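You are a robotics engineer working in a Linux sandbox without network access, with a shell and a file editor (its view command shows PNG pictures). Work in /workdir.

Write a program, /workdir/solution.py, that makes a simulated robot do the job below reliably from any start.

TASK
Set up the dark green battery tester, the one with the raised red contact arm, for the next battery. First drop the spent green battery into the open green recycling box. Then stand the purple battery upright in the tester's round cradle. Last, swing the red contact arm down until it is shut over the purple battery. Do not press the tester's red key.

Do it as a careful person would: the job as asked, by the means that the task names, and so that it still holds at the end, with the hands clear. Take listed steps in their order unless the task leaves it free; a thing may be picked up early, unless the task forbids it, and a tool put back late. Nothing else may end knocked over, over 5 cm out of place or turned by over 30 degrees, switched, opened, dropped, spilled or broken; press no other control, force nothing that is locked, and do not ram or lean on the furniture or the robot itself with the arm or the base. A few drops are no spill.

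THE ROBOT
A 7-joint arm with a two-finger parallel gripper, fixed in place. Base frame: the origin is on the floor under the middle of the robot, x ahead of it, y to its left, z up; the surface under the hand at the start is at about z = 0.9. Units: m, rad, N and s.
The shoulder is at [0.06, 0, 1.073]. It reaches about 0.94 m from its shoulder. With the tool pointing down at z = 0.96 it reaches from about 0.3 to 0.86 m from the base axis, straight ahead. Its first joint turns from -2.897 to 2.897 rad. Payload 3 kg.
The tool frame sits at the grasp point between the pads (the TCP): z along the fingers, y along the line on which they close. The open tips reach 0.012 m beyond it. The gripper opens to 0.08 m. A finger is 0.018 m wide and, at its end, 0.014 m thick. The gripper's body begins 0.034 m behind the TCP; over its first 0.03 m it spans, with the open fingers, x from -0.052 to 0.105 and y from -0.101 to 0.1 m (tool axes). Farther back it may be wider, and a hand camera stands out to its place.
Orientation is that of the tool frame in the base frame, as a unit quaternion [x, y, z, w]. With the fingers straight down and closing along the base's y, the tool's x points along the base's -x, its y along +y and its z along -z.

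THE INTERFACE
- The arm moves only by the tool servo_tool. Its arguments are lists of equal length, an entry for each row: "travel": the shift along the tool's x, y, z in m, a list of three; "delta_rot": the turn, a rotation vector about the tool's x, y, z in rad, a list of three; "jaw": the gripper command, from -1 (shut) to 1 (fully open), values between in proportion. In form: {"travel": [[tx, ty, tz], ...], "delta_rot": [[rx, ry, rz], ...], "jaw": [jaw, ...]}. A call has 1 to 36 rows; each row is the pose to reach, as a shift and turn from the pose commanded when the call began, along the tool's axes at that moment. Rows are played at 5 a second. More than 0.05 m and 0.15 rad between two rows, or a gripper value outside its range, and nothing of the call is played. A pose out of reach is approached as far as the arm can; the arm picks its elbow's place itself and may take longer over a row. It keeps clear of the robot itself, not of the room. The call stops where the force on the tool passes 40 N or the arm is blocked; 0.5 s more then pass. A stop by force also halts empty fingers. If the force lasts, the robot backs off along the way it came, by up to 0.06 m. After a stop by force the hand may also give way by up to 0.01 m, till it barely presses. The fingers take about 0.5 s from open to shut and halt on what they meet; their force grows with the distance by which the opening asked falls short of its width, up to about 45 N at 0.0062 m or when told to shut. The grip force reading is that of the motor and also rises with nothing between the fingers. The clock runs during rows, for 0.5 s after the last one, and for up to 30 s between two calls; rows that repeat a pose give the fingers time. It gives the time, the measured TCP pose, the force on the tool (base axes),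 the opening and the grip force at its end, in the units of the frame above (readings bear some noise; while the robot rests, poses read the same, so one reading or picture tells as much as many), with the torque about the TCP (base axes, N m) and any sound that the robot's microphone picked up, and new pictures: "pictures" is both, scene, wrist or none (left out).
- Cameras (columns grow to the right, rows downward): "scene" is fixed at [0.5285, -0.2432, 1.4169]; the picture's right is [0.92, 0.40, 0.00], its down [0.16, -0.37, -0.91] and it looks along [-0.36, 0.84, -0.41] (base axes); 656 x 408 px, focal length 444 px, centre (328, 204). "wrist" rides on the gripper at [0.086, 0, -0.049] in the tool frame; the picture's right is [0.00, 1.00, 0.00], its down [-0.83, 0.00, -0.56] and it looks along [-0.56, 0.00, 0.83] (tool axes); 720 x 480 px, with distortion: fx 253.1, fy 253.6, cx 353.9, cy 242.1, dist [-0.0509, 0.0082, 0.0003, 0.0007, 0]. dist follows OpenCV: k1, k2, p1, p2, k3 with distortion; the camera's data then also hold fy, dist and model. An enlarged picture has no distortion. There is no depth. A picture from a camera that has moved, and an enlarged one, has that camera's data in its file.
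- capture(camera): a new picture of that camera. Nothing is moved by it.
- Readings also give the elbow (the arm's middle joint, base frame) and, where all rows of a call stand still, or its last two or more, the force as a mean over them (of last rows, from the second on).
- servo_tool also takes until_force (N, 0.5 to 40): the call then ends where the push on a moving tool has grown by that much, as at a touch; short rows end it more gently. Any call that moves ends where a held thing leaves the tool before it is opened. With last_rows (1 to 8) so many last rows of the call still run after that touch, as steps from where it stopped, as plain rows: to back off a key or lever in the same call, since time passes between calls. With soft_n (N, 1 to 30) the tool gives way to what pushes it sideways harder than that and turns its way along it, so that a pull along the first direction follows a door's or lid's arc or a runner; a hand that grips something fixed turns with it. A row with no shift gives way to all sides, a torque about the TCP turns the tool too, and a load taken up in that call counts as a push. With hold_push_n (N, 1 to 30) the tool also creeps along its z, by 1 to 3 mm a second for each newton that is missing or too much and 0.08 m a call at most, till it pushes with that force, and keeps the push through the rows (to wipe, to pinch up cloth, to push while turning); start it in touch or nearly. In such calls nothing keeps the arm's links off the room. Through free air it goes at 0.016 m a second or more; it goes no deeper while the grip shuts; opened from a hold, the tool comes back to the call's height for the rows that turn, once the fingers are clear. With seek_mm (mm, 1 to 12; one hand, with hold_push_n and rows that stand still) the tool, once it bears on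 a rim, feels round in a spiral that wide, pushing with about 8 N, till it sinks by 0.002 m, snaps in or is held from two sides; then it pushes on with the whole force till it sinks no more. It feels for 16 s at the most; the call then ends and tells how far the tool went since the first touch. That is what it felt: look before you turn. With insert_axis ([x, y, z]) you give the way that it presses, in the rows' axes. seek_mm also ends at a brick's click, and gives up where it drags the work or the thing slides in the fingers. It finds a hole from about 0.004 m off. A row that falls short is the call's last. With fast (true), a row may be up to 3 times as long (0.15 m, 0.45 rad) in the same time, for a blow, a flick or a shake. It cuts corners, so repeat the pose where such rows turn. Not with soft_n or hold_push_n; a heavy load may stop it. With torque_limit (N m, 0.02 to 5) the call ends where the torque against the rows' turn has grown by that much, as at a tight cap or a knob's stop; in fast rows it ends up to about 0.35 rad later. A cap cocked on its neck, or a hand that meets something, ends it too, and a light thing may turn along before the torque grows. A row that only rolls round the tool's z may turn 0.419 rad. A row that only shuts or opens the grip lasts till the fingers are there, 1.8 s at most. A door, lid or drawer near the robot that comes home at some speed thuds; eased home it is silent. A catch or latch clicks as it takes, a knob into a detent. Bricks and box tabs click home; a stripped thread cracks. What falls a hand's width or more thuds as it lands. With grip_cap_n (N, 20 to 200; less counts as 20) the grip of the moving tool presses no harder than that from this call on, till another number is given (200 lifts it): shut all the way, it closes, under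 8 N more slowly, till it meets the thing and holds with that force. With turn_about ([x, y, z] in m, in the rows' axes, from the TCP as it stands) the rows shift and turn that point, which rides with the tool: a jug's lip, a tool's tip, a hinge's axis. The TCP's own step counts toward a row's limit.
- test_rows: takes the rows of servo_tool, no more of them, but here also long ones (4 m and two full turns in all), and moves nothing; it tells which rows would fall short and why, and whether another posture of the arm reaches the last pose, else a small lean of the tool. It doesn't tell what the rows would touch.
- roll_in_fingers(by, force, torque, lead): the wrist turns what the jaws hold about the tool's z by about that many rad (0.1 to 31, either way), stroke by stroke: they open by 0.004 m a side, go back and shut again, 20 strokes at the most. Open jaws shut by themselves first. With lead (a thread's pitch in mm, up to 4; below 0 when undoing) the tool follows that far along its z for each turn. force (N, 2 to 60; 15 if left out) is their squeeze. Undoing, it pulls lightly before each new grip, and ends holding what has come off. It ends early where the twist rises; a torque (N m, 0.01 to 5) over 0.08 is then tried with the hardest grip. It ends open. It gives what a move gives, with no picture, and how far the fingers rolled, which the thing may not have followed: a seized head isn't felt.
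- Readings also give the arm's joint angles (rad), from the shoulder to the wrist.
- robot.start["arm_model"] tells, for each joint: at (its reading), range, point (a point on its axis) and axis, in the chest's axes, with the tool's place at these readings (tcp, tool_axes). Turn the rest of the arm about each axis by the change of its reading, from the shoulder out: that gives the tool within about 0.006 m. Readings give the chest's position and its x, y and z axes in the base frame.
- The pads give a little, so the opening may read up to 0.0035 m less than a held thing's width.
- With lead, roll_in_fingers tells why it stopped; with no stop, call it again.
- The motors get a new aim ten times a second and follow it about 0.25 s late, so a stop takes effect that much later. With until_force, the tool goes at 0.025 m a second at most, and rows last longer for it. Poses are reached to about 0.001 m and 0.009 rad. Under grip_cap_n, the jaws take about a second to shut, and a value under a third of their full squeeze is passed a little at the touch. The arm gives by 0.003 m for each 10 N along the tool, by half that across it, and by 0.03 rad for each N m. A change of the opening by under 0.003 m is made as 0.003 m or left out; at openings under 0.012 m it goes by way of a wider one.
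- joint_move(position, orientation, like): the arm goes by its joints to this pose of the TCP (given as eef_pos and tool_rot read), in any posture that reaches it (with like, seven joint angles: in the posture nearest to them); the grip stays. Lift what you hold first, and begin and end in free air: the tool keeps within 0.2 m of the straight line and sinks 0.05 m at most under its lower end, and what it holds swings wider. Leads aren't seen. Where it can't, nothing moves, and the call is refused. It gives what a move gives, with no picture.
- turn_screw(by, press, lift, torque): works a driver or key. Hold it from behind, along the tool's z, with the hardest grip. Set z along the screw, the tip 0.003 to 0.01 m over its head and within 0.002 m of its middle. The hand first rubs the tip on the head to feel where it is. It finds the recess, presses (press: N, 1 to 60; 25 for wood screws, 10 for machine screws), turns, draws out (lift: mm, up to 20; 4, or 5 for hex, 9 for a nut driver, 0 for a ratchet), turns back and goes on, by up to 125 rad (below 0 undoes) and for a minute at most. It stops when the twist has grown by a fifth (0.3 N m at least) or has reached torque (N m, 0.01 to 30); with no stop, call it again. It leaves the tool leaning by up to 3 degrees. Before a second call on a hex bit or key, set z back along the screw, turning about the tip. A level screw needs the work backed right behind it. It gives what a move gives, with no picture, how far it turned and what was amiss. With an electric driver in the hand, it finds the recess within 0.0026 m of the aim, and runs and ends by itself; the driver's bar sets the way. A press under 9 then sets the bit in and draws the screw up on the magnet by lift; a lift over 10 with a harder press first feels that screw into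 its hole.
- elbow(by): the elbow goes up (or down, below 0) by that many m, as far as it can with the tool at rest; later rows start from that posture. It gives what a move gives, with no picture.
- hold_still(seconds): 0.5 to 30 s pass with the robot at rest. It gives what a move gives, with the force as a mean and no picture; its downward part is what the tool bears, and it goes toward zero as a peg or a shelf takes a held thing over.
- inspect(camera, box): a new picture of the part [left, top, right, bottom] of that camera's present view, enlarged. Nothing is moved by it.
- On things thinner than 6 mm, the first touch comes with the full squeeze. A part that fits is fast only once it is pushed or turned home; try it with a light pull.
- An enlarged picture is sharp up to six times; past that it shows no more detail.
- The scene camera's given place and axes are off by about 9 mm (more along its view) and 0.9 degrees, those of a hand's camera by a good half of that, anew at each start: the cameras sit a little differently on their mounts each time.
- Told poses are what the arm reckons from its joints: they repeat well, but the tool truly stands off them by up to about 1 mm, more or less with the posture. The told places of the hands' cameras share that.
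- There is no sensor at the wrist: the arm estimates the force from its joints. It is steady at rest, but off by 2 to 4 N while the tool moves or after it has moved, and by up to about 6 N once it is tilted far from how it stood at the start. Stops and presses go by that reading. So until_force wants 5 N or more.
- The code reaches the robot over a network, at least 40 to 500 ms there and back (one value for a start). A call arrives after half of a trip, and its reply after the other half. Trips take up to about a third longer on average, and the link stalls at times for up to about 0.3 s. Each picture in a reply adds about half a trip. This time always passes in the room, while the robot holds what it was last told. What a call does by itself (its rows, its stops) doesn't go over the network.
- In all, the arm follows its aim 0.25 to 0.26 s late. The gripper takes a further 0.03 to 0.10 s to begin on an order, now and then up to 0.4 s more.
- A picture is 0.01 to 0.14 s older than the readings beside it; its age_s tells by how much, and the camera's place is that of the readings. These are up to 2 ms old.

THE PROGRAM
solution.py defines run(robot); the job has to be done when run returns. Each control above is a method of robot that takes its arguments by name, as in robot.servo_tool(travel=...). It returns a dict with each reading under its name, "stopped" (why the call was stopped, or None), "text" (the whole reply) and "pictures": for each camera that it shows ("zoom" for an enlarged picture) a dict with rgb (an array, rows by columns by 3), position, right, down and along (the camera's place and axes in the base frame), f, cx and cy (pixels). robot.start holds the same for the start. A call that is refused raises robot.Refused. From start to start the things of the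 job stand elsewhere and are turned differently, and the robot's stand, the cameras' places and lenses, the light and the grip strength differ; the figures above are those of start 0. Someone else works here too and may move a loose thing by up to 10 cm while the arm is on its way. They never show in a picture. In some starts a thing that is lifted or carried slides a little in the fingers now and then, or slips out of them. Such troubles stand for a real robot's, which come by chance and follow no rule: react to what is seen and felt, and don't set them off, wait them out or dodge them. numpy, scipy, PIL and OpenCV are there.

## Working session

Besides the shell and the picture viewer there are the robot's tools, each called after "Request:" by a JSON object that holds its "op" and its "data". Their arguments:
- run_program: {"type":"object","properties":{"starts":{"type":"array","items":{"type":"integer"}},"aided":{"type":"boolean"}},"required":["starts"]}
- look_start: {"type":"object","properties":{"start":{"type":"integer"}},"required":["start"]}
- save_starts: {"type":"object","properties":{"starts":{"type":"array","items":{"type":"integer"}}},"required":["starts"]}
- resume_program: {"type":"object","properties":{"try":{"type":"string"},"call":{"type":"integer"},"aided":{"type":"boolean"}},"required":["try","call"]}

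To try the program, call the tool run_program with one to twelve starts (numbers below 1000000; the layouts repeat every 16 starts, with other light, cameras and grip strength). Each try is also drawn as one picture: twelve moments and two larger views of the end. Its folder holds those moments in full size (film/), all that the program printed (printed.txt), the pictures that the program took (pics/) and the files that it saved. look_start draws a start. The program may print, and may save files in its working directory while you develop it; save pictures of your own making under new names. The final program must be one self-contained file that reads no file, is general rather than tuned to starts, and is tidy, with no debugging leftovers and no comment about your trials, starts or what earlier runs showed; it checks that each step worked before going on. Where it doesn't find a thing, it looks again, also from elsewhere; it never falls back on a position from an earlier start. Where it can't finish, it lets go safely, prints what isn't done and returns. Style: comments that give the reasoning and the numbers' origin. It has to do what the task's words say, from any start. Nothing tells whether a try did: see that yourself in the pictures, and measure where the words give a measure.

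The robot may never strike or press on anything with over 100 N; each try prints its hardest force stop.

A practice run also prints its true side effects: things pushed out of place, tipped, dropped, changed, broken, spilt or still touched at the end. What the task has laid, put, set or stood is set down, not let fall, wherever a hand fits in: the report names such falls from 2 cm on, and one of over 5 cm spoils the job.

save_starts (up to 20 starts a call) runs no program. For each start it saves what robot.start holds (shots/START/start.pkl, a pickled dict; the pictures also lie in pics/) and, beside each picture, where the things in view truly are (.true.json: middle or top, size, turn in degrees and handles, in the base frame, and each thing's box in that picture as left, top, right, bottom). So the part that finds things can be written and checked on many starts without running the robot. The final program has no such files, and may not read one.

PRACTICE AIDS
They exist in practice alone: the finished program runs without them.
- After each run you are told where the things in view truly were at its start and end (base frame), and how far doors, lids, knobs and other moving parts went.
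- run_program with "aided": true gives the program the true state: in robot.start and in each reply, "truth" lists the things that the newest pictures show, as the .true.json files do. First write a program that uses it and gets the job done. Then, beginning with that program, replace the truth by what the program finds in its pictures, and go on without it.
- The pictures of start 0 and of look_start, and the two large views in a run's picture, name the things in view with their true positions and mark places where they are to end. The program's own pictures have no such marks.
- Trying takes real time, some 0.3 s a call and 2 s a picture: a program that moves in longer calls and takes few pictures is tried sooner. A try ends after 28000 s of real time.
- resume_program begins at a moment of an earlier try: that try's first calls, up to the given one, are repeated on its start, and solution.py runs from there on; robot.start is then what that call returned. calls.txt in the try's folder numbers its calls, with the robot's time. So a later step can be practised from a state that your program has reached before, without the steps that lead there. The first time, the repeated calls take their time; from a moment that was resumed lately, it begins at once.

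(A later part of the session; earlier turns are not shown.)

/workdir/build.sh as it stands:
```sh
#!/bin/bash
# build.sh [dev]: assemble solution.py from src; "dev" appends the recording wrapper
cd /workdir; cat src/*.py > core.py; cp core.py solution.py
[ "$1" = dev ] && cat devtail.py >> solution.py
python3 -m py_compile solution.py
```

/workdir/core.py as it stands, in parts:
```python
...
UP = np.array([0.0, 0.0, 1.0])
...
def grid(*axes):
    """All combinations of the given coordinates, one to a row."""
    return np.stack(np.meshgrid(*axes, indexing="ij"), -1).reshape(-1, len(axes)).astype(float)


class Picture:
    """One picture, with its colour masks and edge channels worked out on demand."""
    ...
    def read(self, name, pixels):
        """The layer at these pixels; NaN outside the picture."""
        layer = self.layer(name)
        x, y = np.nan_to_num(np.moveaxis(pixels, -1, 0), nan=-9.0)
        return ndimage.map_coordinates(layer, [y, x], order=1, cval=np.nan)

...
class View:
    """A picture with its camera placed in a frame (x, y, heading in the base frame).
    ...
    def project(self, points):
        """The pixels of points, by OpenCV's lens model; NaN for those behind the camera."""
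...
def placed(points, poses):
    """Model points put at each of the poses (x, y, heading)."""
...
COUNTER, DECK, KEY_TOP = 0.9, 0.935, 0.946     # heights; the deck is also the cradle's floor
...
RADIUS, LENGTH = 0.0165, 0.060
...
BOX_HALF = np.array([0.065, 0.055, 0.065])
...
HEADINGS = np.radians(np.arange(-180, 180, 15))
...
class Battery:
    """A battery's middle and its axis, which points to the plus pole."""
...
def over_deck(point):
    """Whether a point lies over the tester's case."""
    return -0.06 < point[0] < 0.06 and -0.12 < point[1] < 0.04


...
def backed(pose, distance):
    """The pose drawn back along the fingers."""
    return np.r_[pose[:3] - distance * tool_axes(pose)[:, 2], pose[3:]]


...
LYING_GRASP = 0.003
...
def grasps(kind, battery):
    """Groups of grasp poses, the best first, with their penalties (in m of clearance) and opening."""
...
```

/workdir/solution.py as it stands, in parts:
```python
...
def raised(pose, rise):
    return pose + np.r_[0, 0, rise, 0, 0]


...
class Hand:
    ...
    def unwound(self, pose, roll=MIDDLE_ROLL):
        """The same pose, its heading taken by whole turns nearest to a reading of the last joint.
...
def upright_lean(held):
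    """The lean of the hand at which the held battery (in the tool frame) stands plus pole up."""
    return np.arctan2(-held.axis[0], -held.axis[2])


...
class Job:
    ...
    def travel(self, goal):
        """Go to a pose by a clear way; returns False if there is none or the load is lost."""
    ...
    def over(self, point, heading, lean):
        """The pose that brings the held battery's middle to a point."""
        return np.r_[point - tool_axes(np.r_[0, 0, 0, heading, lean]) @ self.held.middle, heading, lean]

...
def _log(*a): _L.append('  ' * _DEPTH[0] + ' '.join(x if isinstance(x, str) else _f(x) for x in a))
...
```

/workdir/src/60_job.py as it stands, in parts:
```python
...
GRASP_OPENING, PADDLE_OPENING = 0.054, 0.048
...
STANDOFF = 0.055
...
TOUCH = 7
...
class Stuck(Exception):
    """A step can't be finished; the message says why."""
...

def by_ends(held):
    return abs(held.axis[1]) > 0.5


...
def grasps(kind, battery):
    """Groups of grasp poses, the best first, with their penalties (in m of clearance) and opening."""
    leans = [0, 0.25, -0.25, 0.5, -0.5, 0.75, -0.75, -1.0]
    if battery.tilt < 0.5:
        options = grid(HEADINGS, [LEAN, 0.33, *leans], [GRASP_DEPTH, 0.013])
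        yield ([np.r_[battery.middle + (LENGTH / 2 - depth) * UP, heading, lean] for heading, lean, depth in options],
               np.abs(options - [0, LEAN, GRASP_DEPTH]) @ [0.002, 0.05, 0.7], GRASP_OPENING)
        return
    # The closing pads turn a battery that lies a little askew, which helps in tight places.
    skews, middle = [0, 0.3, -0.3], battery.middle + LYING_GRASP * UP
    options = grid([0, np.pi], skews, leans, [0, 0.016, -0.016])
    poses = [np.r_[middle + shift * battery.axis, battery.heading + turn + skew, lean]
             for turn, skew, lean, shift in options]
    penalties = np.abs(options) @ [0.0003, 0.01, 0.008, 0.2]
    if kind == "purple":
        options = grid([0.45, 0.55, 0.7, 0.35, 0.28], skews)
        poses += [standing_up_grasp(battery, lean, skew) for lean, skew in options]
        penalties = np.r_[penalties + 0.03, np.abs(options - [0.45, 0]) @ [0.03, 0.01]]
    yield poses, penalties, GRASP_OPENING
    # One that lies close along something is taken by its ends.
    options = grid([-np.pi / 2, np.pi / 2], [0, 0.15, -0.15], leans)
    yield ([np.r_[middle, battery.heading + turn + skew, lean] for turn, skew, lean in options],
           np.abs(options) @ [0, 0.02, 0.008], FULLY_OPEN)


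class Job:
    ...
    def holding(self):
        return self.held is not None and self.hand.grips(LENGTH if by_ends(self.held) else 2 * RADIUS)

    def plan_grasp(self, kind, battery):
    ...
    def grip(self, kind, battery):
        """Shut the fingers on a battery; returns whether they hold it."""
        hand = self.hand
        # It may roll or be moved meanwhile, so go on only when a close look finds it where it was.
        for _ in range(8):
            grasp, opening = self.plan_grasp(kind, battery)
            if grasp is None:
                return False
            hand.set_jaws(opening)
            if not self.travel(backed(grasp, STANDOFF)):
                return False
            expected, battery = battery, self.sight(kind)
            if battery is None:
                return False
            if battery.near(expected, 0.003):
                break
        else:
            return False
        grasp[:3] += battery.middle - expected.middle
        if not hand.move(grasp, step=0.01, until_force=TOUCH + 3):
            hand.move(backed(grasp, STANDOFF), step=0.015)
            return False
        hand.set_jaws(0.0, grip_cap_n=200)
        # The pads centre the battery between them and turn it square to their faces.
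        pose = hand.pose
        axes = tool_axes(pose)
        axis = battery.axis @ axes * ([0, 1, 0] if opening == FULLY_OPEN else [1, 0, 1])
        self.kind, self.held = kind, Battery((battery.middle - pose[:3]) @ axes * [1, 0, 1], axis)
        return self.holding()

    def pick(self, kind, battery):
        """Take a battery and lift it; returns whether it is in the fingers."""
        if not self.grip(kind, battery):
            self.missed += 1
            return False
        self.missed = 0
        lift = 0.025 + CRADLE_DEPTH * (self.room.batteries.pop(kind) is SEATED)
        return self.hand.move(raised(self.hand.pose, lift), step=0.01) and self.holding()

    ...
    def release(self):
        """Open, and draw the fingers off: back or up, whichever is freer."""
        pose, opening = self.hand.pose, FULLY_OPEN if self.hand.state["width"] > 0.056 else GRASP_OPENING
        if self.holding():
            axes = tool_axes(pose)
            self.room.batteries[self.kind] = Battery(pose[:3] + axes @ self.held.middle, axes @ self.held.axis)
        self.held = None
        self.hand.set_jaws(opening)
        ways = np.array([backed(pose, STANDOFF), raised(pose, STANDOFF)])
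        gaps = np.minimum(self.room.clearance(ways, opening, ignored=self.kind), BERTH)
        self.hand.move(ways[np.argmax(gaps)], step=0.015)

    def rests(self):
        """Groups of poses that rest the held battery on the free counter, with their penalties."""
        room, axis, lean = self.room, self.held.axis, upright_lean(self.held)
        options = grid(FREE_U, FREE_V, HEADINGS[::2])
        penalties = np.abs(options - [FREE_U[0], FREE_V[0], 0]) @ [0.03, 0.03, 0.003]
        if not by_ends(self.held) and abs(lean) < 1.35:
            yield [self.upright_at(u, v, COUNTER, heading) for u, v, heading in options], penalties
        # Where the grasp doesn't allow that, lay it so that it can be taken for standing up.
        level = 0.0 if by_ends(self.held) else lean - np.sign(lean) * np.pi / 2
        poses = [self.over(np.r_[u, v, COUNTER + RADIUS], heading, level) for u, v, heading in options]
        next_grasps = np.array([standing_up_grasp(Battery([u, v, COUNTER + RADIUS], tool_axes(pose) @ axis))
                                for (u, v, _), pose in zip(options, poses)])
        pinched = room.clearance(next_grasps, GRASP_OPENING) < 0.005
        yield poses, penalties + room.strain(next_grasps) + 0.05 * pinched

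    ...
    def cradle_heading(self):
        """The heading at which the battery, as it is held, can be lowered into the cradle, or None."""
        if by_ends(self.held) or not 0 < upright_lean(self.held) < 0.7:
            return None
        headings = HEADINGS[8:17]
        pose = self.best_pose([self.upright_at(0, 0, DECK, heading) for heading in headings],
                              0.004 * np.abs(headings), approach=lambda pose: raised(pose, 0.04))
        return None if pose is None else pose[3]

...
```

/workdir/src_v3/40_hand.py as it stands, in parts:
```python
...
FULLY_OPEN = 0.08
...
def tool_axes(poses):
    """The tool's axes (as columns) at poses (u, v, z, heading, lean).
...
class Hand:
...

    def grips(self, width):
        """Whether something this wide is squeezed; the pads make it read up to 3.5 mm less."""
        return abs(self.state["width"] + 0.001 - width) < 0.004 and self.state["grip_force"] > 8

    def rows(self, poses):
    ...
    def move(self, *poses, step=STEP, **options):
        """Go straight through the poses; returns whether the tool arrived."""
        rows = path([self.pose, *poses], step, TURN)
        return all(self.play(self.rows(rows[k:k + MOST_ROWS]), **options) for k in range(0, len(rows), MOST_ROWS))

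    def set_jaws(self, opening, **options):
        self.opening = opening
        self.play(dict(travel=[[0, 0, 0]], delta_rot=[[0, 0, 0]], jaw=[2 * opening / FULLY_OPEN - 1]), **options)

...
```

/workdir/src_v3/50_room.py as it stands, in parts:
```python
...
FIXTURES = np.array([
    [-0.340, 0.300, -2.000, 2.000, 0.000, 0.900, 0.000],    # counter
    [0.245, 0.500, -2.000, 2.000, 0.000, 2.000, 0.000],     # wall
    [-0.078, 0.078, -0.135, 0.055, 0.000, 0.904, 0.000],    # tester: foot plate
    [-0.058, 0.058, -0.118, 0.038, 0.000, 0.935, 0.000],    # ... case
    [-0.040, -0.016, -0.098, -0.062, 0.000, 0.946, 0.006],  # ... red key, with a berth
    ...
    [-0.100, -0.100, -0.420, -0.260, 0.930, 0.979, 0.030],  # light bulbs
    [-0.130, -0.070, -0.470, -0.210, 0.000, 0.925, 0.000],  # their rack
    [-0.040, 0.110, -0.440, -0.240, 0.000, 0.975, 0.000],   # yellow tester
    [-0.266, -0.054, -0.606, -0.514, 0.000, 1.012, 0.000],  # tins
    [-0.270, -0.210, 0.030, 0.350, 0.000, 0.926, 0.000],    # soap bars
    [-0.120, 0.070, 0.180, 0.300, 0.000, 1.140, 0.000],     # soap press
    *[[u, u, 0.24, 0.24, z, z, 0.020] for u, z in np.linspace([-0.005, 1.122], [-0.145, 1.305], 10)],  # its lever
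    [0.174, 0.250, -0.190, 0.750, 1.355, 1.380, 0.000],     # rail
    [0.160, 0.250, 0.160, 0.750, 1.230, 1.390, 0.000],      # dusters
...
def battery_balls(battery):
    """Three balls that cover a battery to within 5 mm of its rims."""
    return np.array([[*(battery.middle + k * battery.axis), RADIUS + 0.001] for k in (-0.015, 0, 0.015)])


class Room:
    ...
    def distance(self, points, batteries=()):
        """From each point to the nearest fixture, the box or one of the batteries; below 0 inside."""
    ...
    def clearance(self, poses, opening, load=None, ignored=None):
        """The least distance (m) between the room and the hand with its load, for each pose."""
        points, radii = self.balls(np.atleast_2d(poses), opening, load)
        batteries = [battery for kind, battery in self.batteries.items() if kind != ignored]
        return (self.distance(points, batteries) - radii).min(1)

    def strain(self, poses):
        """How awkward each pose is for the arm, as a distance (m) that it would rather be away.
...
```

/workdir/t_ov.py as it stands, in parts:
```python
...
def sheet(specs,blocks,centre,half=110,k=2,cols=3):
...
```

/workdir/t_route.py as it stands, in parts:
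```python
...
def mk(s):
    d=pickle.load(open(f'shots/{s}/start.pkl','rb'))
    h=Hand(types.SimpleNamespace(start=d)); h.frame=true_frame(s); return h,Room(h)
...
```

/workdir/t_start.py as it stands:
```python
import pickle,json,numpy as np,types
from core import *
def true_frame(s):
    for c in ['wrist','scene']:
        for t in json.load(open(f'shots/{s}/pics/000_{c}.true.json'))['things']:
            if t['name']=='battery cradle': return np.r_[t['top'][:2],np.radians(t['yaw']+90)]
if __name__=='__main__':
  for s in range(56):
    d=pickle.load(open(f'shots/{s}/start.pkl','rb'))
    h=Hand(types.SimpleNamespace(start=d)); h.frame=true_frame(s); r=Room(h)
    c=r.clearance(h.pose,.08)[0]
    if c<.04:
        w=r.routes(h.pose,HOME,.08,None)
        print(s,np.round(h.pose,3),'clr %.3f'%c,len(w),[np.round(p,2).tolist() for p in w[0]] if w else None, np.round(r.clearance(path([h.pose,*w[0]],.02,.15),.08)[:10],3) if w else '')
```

View /workdir/v/a.png

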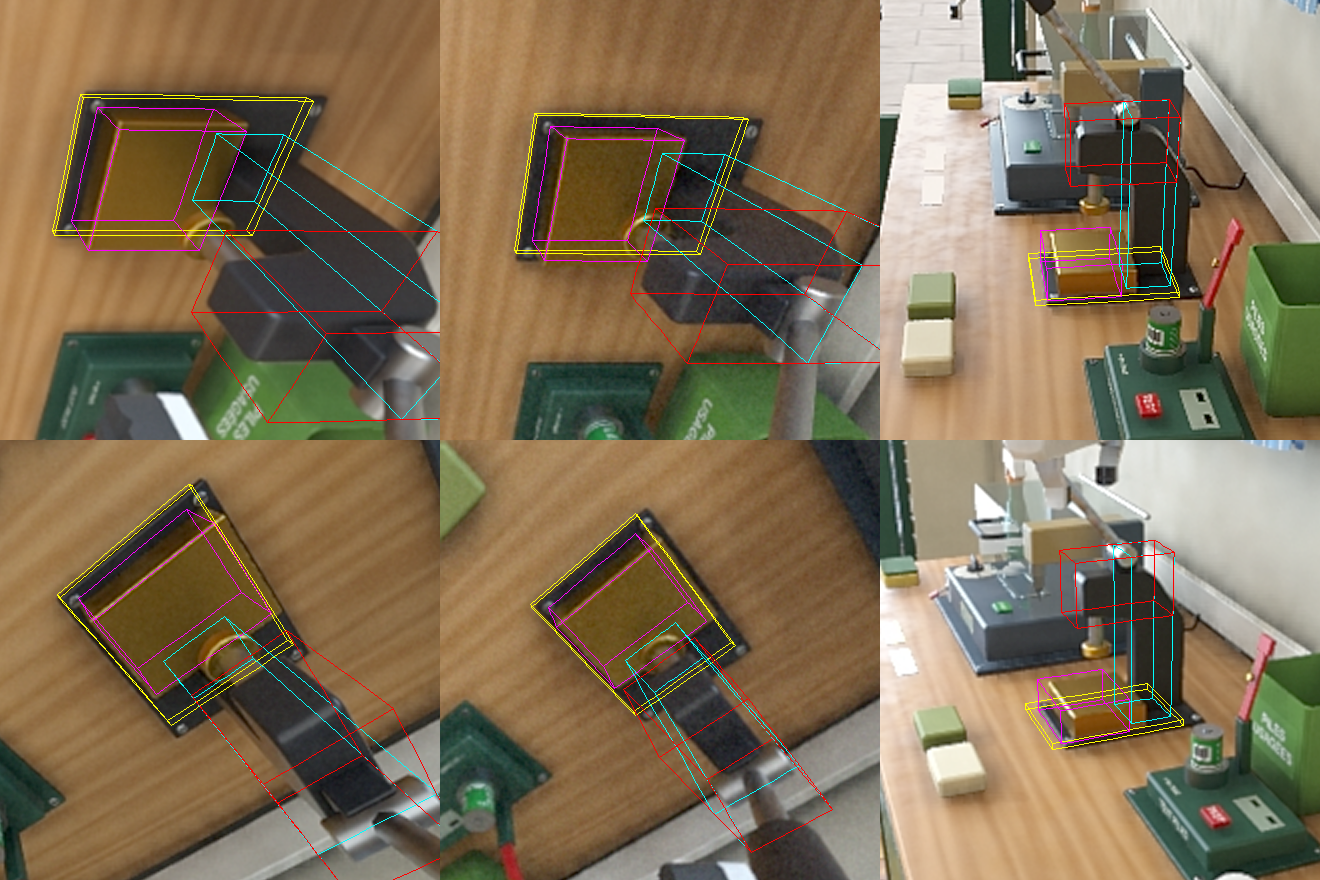

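```bash
cd /workdir && python3 - <<'E'
from t_ov import *
import glob
C=[]
for run in sorted(glob.glob('runs/0[12][0-9]_start*')):
    try: P=pickle.load(open(run+'/log.pkl','rb'))
    except Exception: continue
    for k,e in enumerate(P):
        if e.get('cam')!='wrist' or not np.any(e['mount']) or k<5: continue
        v=View(Picture.__new__(Picture).__class__(dict(e['pic'],rgb=np.zeros((2,2,3),np.uint8))),e['frame'],e['mount'])
        p=v.project(np.array([[-.02,.24,.92],[0,.24,1.1]]))
        if np.isfinite(p).all() and (p[:,0]>60).all() and (p[:,0]<660).all() and (p[:,1]>20).all() and (p[:,1]<400).all(): C.append((run[5:],k,np.round(v.place,2)))
sel=[C[0]]
while len(sel)<6: sel.append(max(C,key=lambda c:min(np.linalg.norm(c[2]-s[2]) for s in sel)))
print(len(C),sel)
B=[[-.10,.087,.175,.305,0,.908],[-.083,.005,.185,.295,0,.945],[.012,.08,.215,.265,0,1.10],[-.06,.08,.215,.265,.985,1.10],[-.022,.022,.2,.28,1.10,1.14]]
sheet([s[:2] for s in sel],B,[-.02,.24,1.0],half=110)
E
```

```text
40 [('010_start0', 22, array([-0.22,  0.  ,  1.11])), ('016_start154', 30, array([-0.24, -0.08,  1.49])), ('016_start4', 12, array([-0.14, -0.04,  1.32])), ('018_start15', 15, array([-0.27,  0.1 ,  1.41])), ('010_start4', 35, array([-0.28, -0.05,  0.98])), ('013_start4', 16, array([-0.24, -0.08,  1.27]))]
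```

View /workdir/v/a.png

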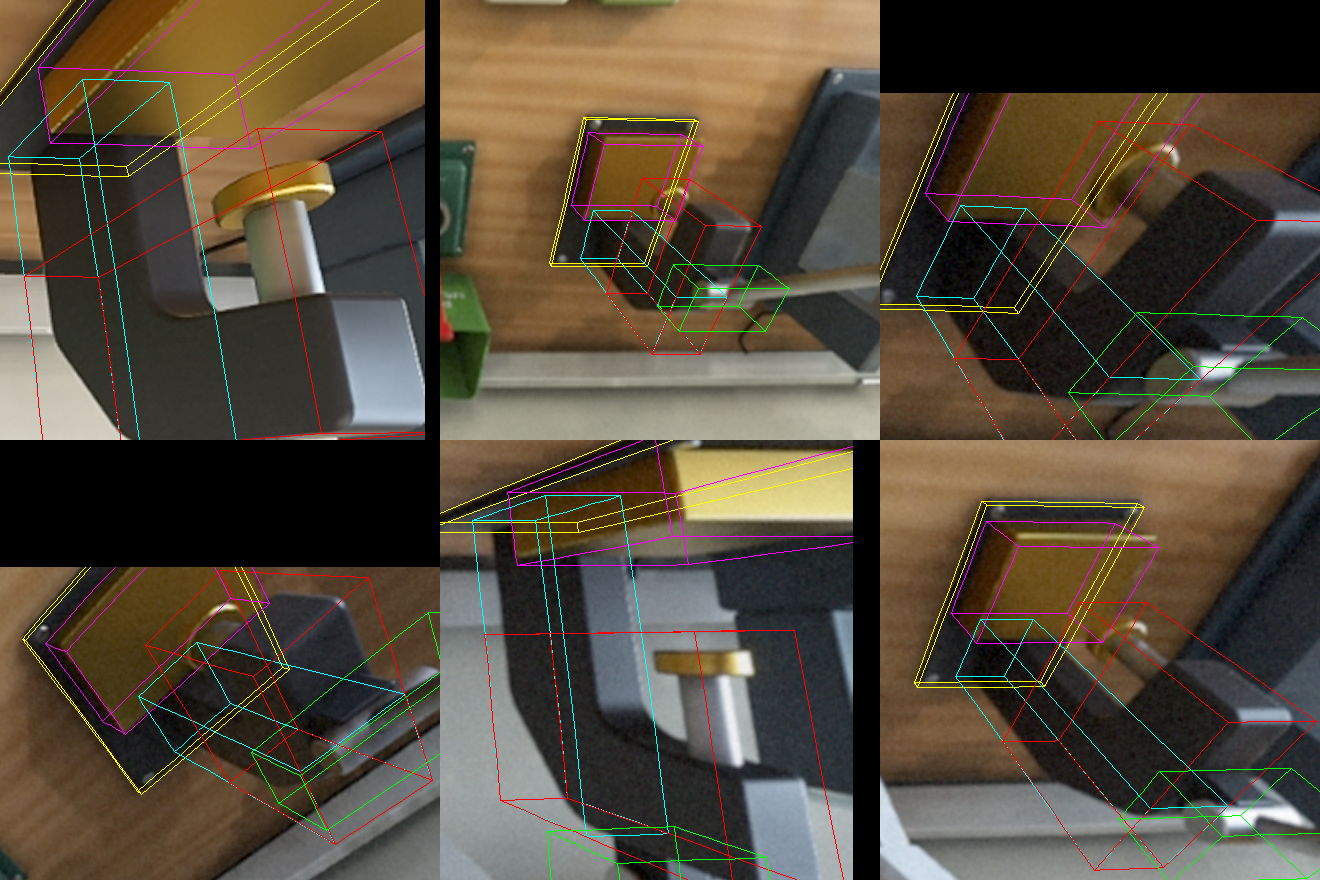

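```bash
cd /workdir && python3 - <<'E'
p='src/50_room.py'; s=open(p).read()
s=s.replace('''    [-0.120, 0.070, 0.180, 0.300, 0.000, 1.140, 0.000],     # soap press
    *[[u, u, 0.24, 0.24, z, z, 0.020] for u, z in np.linspace([-0.005, 1.122], [-0.145, 1.305], 10)],  # its lever
''','''    [-0.100, 0.087, 0.175, 0.305, 0.000, 0.908, 0.000],     # soap press: foot plate
    [-0.085, 0.005, 0.185, 0.295, 0.000, 0.945, 0.000],     # ... anvil
    [-0.062, 0.080, 0.212, 0.268, 0.000, 1.140, 0.000],     # ... column and head
    *[[u, u, 0.24, 0.24, z, z, 0.020] for u, z in np.linspace([-0.005, 1.122], [-0.145, 1.305], 10)],  # ... lever
''')
open(p,'w').write(s)
E
./build.sh dev; cat > t_map.py <<'E'
import sys,cv2
from t_route import *
from multiprocessing import Pool
def extra(b):
    m=b.middle+LYING_GRASP*UP
    o=grid(HEADINGS,[0,.25,-.25,.5,-.5,.75,-.75,-1.,1.])
    yield [np.r_[m,t,l] for t,l in o],None,.08
    o=grid(HEADINGS,[0,.25,-.25,.5,-.5,.75,-.75,-1.,1.,-1.2])
    yield [np.r_[m+.008*UP,t,l] for t,l in o],None,.074
def one(a):
    u,v,hd=a
    lev=DECK if over_deck((u,v)) else COUNTER
    b=Battery([u,v,lev+RADIUS],[np.cos(hd),np.sin(hd),0])
    if (r.distance(battery_balls(b)[:,:3])).min()<.012: return -1
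    for k,(P,_,op) in enumerate([*grasps('green',b),*extra(b)]):
        P=np.array(P); B=np.array([backed(p,.055) for p in P])
        g=np.minimum(r.clearance(P,op),r.clearance(B,op)); s=np.maximum(r.strain(P),r.strain(B))
        if np.any((g>.001)&(s<.14)): return k
    return 9
ims=[]
for s,box in ((4,[.145,-.165,1.57]),(0,[.146,.005,1.6]),(1,[.15,-.08,1.57])):
    h,r=mk(s); r.box=np.array(box)
    A=grid(np.arange(-.16,.21,.025),np.arange(-.26,.19,.025),np.radians([0,45,90,135]))
    R=Pool(2).map(one,A); print(np.bincount(np.array(R)+1))
    im=np.full((560,560,3),255,np.uint8); px=lambda u,v:(int(280-1100*(v+.04)),int(290-1200*u))
    for f in FIXTURES[2:]:
        if f[4]<1.1: cv2.rectangle(im,px(f[0],f[2]),px(f[1],f[3]),(150,150,150))
    cv2.polylines(im,[np.array([px(*p[:2]) for p in placed(np.array([[-1,-1,0],[1,-1,0],[1,1,0],[-1,1,0]])*BOX_HALF,r.box)[0]])],True,(0,150,0))
    for (u,v,hd),k in zip(A,R):
        if k>=0: d=.01*np.array([np.cos(hd),np.sin(hd)]); cv2.line(im,px(*((u,v)-d)),px(*((u,v)+d)),{0:(0,170,0),1:(255,120,0),2:(0,200,230),3:(255,0,255),4:(0,0,0),9:(0,0,255)}[k],2)
    ims.append(im)
cv2.imwrite('v/a.png',np.hstack(ims))
E
time python3 t_map.py
```

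```text
[414 326  44  37  28   0   0   0   0   0 231]
[423 351  66  60  28   0   0   0   0   0 152]
[417 331  47  48  36   0   0   0   0   0 201]
real	4m32.300s
user	7m38.234s
sys	0m33.553s
```

View /workdir/v/a.png

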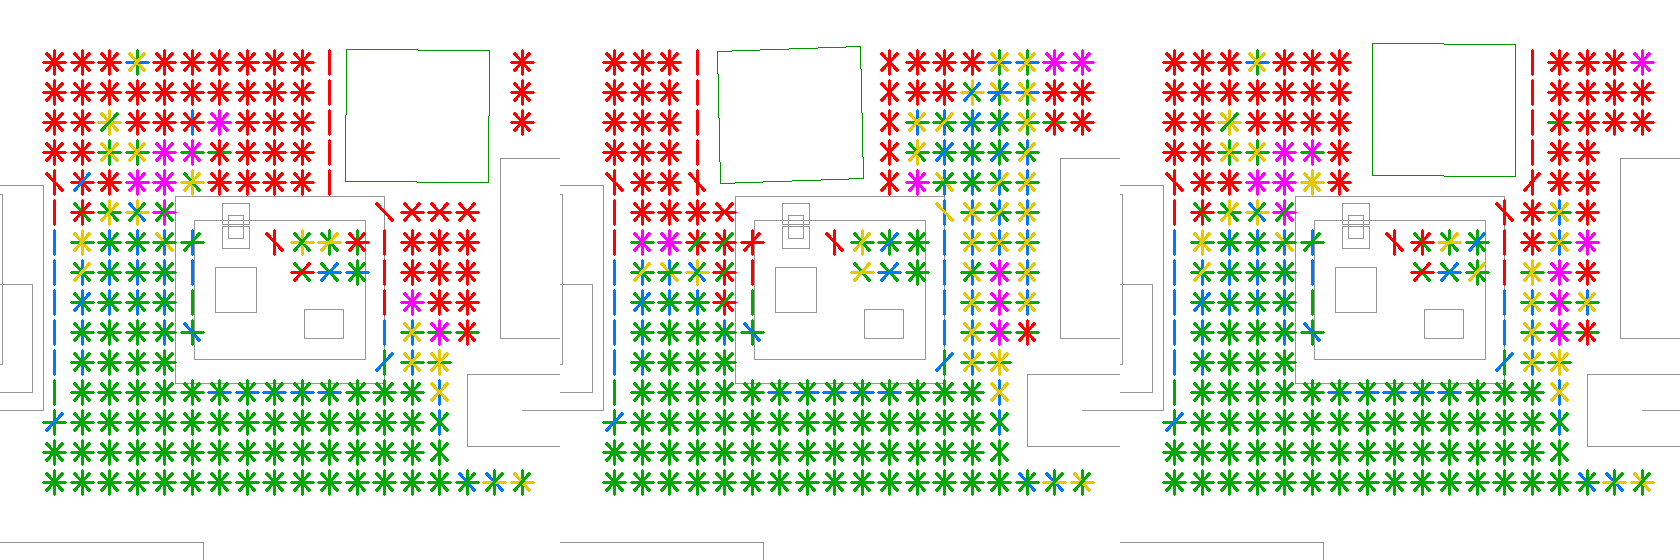

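```bash
cd /workdir && python3 - <<'E'
from t_ov import *
import glob
C=[]
for run in sorted(glob.glob('runs/0[12][0-9]_start*')):
    try: P=pickle.load(open(run+'/log.pkl','rb'))
    except Exception: continue
    for k,e in enumerate(P):
        if e.get('cam')!='wrist' or not np.any(e['mount']) or k<5: continue
        v=View(Picture(dict(e['pic'],rgb=np.zeros((2,2,3),np.uint8))),e['frame'],e['mount'])
        p=v.project(np.array([[-.04,-.26,.92],[0.1,-.42,.95]]))
        if np.isfinite(p).all() and (p[:,0]>30).all() and (p[:,0]<690).all() and (p[:,1]>10).all() and (p[:,1]<400).all() and np.linalg.norm(v.place-[0,-.33,.95])<.42: C.append((run[5:],k,np.round(v.place,2)))
sel=[C[0]]
while len(sel)<6: sel.append(max(C,key=lambda c:min(np.linalg.norm(c[2]-s[2]) for s in sel)))
print(len(C),sel)
B=[[-.04,.11,-.44,-.24,0,.905],[-.02,.09,-.42,-.26,0,.95],[.02,.07,-.335,-.285,0.95,.975],[-.13,-.07,-.47,-.21,0,.925]]
sheet([s[:2] for s in sel],B,[.0,-.32,.93],half=110)
E
```

```text
257 [('010_start0', 11, array([-0.29, -0.19,  1.  ])), ('010_start3', 10, array([ 0.12, -0.14,  1.21])), ('022_start2020', 8, array([-0.13, -0.  ,  1.17])), ('016_start154', 23, array([-0.23, -0.42,  1.16])), ('013_start9', 14, array([-0.4 , -0.44,  1.01])), ('018_start11', 27, array([-0.18,  0.02,  0.97]))]
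```

View /workdir/v/a.png

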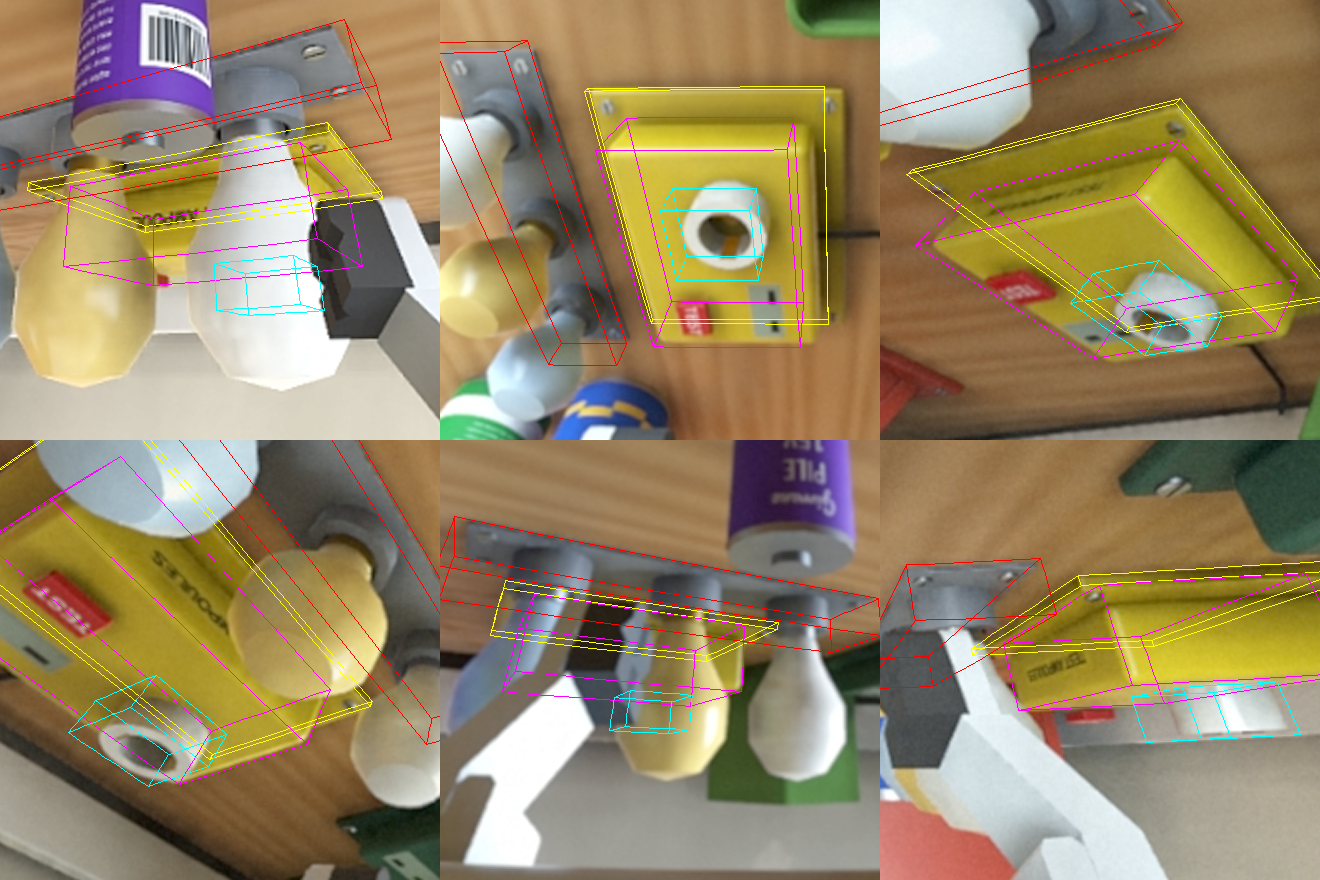

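```bash
cd /workdir && python3 - <<'E'
p='src/50_room.py'; s=open(p).read()
s=s.replace('''    [-0.130, -0.070, -0.470, -0.210, 0.000, 0.925, 0.000],  # their rack
    [-0.040, 0.110, -0.440, -0.240, 0.000, 0.975, 0.000],   # yellow tester
''','''    [-0.130, -0.070, -0.470, -0.210, 0.000, 0.908, 0.000],  # their rack
    [-0.040, 0.120, -0.440, -0.240, 0.000, 0.906, 0.000],   # yellow tester: foot plate
    [-0.020, 0.100, -0.420, -0.260, 0.000, 0.951, 0.000],   # ... case
    [-0.015, 0.075, -0.410, -0.285, 0.000, 0.976, 0.000],   # ... socket and key
''')
open(p,'w').write(s)

p='src/40_hand.py'; s=open(p).read()
s=s.replace('''    def grips(self, width):
        """Whether something this wide is squeezed; the pads make it read up to 3.5 mm less."""
        return abs(self.state["width"] + 0.001 - width) < 0.004 and self.state["grip_force"] > 8
''','''    def grips(self, width, widest=None):
        """Whether something of this width, or range of widths, is squeezed; it reads up to 3.5 mm less."""
        return width - 0.005 < self.state["width"] < (widest or width) + 0.003 and self.state["grip_force"] > 8
''')
open(p,'w').write(s)

p='src/60_job.py'; s=open(p).read()
s=s.replace('''def by_ends(held):
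    return abs(held.axis[1]) > 0.5
''','''def crosswise(held):
    """Whether the battery is held by its ends or rims rather than along the pads."""
    return held.axis[1] != 0
''')
s=s.replace('''    # One that lies close along something is taken by its ends.
    options = grid([-np.pi / 2, np.pi / 2], [0, 0.15, -0.15], leans)
    yield ([np.r_[middle, battery.heading + turn + skew, lean] for turn, skew, lean in options],
           np.abs(options) @ [0, 0.02, 0.008], FULLY_OPEN)
''','''    # One that lies close to something is taken by its ends, by the fingertips alone, or across its rims.
    options = grid(HEADINGS, leans, [0, 0.005])
    yield ([np.r_[middle + rise * UP, battery.heading + turn, lean] for turn, lean, rise in options],
           0.012 * np.abs(np.sin(2 * options[:, 0])) + np.abs(options) @ [0, 0.008, 1.0], FULLY_OPEN)
''')
s=s.replace('''        return self.held is not None and self.hand.grips(LENGTH if by_ends(self.held) else 2 * RADIUS)
''','''        diagonal = np.hypot(LENGTH, 2 * RADIUS)
        return self.held is not None and self.hand.grips(2 * RADIUS, diagonal if crosswise(self.held) else None)
''')
s=s.replace('''        if not hand.move(grasp, step=0.01, until_force=TOUCH + 3):
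            hand.move(backed(grasp, STANDOFF), step=0.015)
            return False
        hand.set_jaws(0.0, grip_cap_n=200)
        # The pads centre the battery between them and turn it square to their faces.
        pose = hand.pose
        axes = tool_axes(pose)
        axis = battery.axis @ axes * ([0, 1, 0] if opening == FULLY_OPEN else [1, 0, 1])
''','''        hand.move(grasp, step=0.01, until_force=TOUCH + 3)
        # A touch within the last 6 mm still leaves the fingertips past the battery's axis.
        if np.linalg.norm(hand.pose[:3] - grasp[:3]) > 0.006:
            hand.move(backed(grasp, STANDOFF), step=0.015)
            return False
        hand.set_jaws(0.0, grip_cap_n=200)
        # The pads centre the battery between them. If they read its diameter, it lies along them.
        pose = hand.pose
        axes = tool_axes(pose)
        axis = battery.axis @ axes * [1, opening == FULLY_OPEN and not hand.grips(2 * RADIUS), 1]
''')
s=s.replace('''            self.missed += 1
            return False
''','''            self.missed += 1
            if self.missed > 5:
                raise Stuck(f"the {kind} battery can't be taken from where it is")
            return False
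''')
s=s.replace('FULLY_OPEN if self.hand.state["width"] > 0.056 else GRASP_OPENING','FULLY_OPEN if self.hand.state["width"] > 0.04 else GRASP_OPENING')
s=s.replace("if not by_ends(self.held) and abs(lean) < 1.35:","if not crosswise(self.held) and abs(lean) < 1.35:")
s=s.replace("level = 0.0 if by_ends(self.held) else lean - np.sign(lean) * np.pi / 2","level = 0.0 if abs(axis[1]) > 0.95 else lean - np.sign(lean) * np.pi / 2")
s=s.replace("if by_ends(self.held) or not 0 <","if crosswise(self.held) or not 0 <")
open(p,'w').write(s)
E
grep -n by_ends src/*; ./build.sh dev; cat inject_old.py; cat summ.py
```

```text
# ---- injected drops (development only)
import os as _os
_rng = np.random.default_rng(int.from_bytes(_os.urandom(4), 'little'))
_budget = dict(green=GREEN_DROPS, purple=PURPLE_DROPS)
_pick = Job.pick
def _pick2(s, kind, battery):
    ok = _pick(s, kind, battery)
    if ok and _budget[kind] > 0 and (kind == 'green' or battery.tilt < .5):
        _budget[kind] -= 1
        for _ in range(200):
            u, v = _rng.uniform([-.25, -.25], [.03, .10])
            lev = DECK + .01 if over_deck((u, v)) else COUNTER
            if np.hypot(u - KEY[0], v - KEY[1]) < .05: continue
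            lean = float(np.clip(upright_lean(s.held) - _rng.choice([0, .6, .7, .8]), -.5, .45)) if battery.tilt < .5 else .2
            pose = s.hand.unwound(s.over(np.r_[u, v, lev + .05], _rng.uniform(-1.6, 1.6), lean))
            if s.room.clearance(pose, .075, s.held)[0] > .008 and s.room.strain(pose[None])[0] < .03: break
        _log('INJECT', kind, pose)
        if s.travel(pose):
            s.hand.set_jaws(0.075 if by_ends(s.held) else 0.045); s.hand.set_jaws(0.045); s.hand.move(raised(s.hand.pose, .02)); s.hand.set_jaws(0.0)
        return False
    return ok
Job.pick = _pick2
import sys,re,glob
for run in sorted(glob.glob(f'runs/{sys.argv[1]}_start*'),key=lambda r:int(r.split('start')[1])):
    L=open(run+'/log.txt').read().split('\n'); ev=[]
    for l in L:
        s=l.strip()
        if 'STOP' in s and not 'changed by as much' in s: ev.append('STOP@'+re.search(r'#\d+',s)[0]+re.search(r'\[.*?\]',s)[0]+s.split('STOP')[1][16:50])
        elif s.startswith('>pick'): ev.append(s[1:].replace(' ax [0 0 1]',''))
        elif s.startswith(('>put_down','>let_go','>swing')): ev.append(s[1:].split()[0])
        elif s.startswith(('=travel False','=pick False','=seat ','=drop_into_box','=gauge_held False','=plan_grasp None')): ev.append(' '.join(s[1:].split()[:2]))
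        elif s.startswith(('=box_contents','=arm_angle','=purple_in')): ev.append(s[1:].rsplit('(',1)[0])
        elif s.startswith('INJECT'): ev.append('INJ')
        elif 'KEY' in s: ev.append('KEY')
        elif 'Error' in s: ev.append(s)
    print(run[5:],'|',' > '.join(ev),'|',open(run+'/printed.txt').read().strip()[-110:].split('\n')[-1])
```

```bash
cd /workdir && cat > inject_tight.py <<'E'

# ---- injected drops into tight places (development only)
import os as _os
_rng = np.random.default_rng(int.from_bytes(_os.urandom(4), 'little'))
_budget = dict(green=GREEN_DROPS, purple=PURPLE_DROPS)
_pick = Job.pick
_ZONES = [([-.07, .07], [.04, .15]), ([-.06, -.21], [.05, -.15]), ([-.10, -.12], [-.085, .04]), ([-.06, -.21], [.05, -.15])]
def _pick2(s, kind, battery):
    ok = _pick(s, kind, battery)
    if ok and _budget[kind] > 0:
        _budget[kind] -= 1
        zone = _ZONES[_rng.integers(len(_ZONES))]
        for _ in range(600):
            u, v = _rng.uniform(*zone)
            lean = float(np.clip(upright_lean(s.held) - _rng.choice([.6, .7, .8]), -.5, .45)) if battery.tilt < .5 else _rng.uniform(-.2, .3)
            pose = s.hand.unwound(s.over(np.r_[u, v, COUNTER + _rng.uniform(.045, .07)], _rng.uniform(-2, 2), lean))
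            if s.room.clearance(pose, .075, s.held)[0] > .005 and s.room.strain(pose[None])[0] < .03: break
        _log('INJECT', kind, pose)
        if s.travel(pose):
            s.hand.set_jaws(s.hand.state['width'] + .008); s.hand.set_jaws(s.hand.opening); s.hand.move(raised(s.hand.pose, .03)); s.hand.set_jaws(0.0)
        return False
    return ok
Job.pick = _pick2
E
cat > injt.sh <<'E'
#!/bin/bash
./build.sh dev; sed "s/GREEN_DROPS/$1/; s/PURPLE_DROPS/$2/" inject_tight.py >> solution.py
E
chmod +x injt.sh; ./injt.sh 2 1; python3 -m py_compile solution.py
```

```text
(no output)
```

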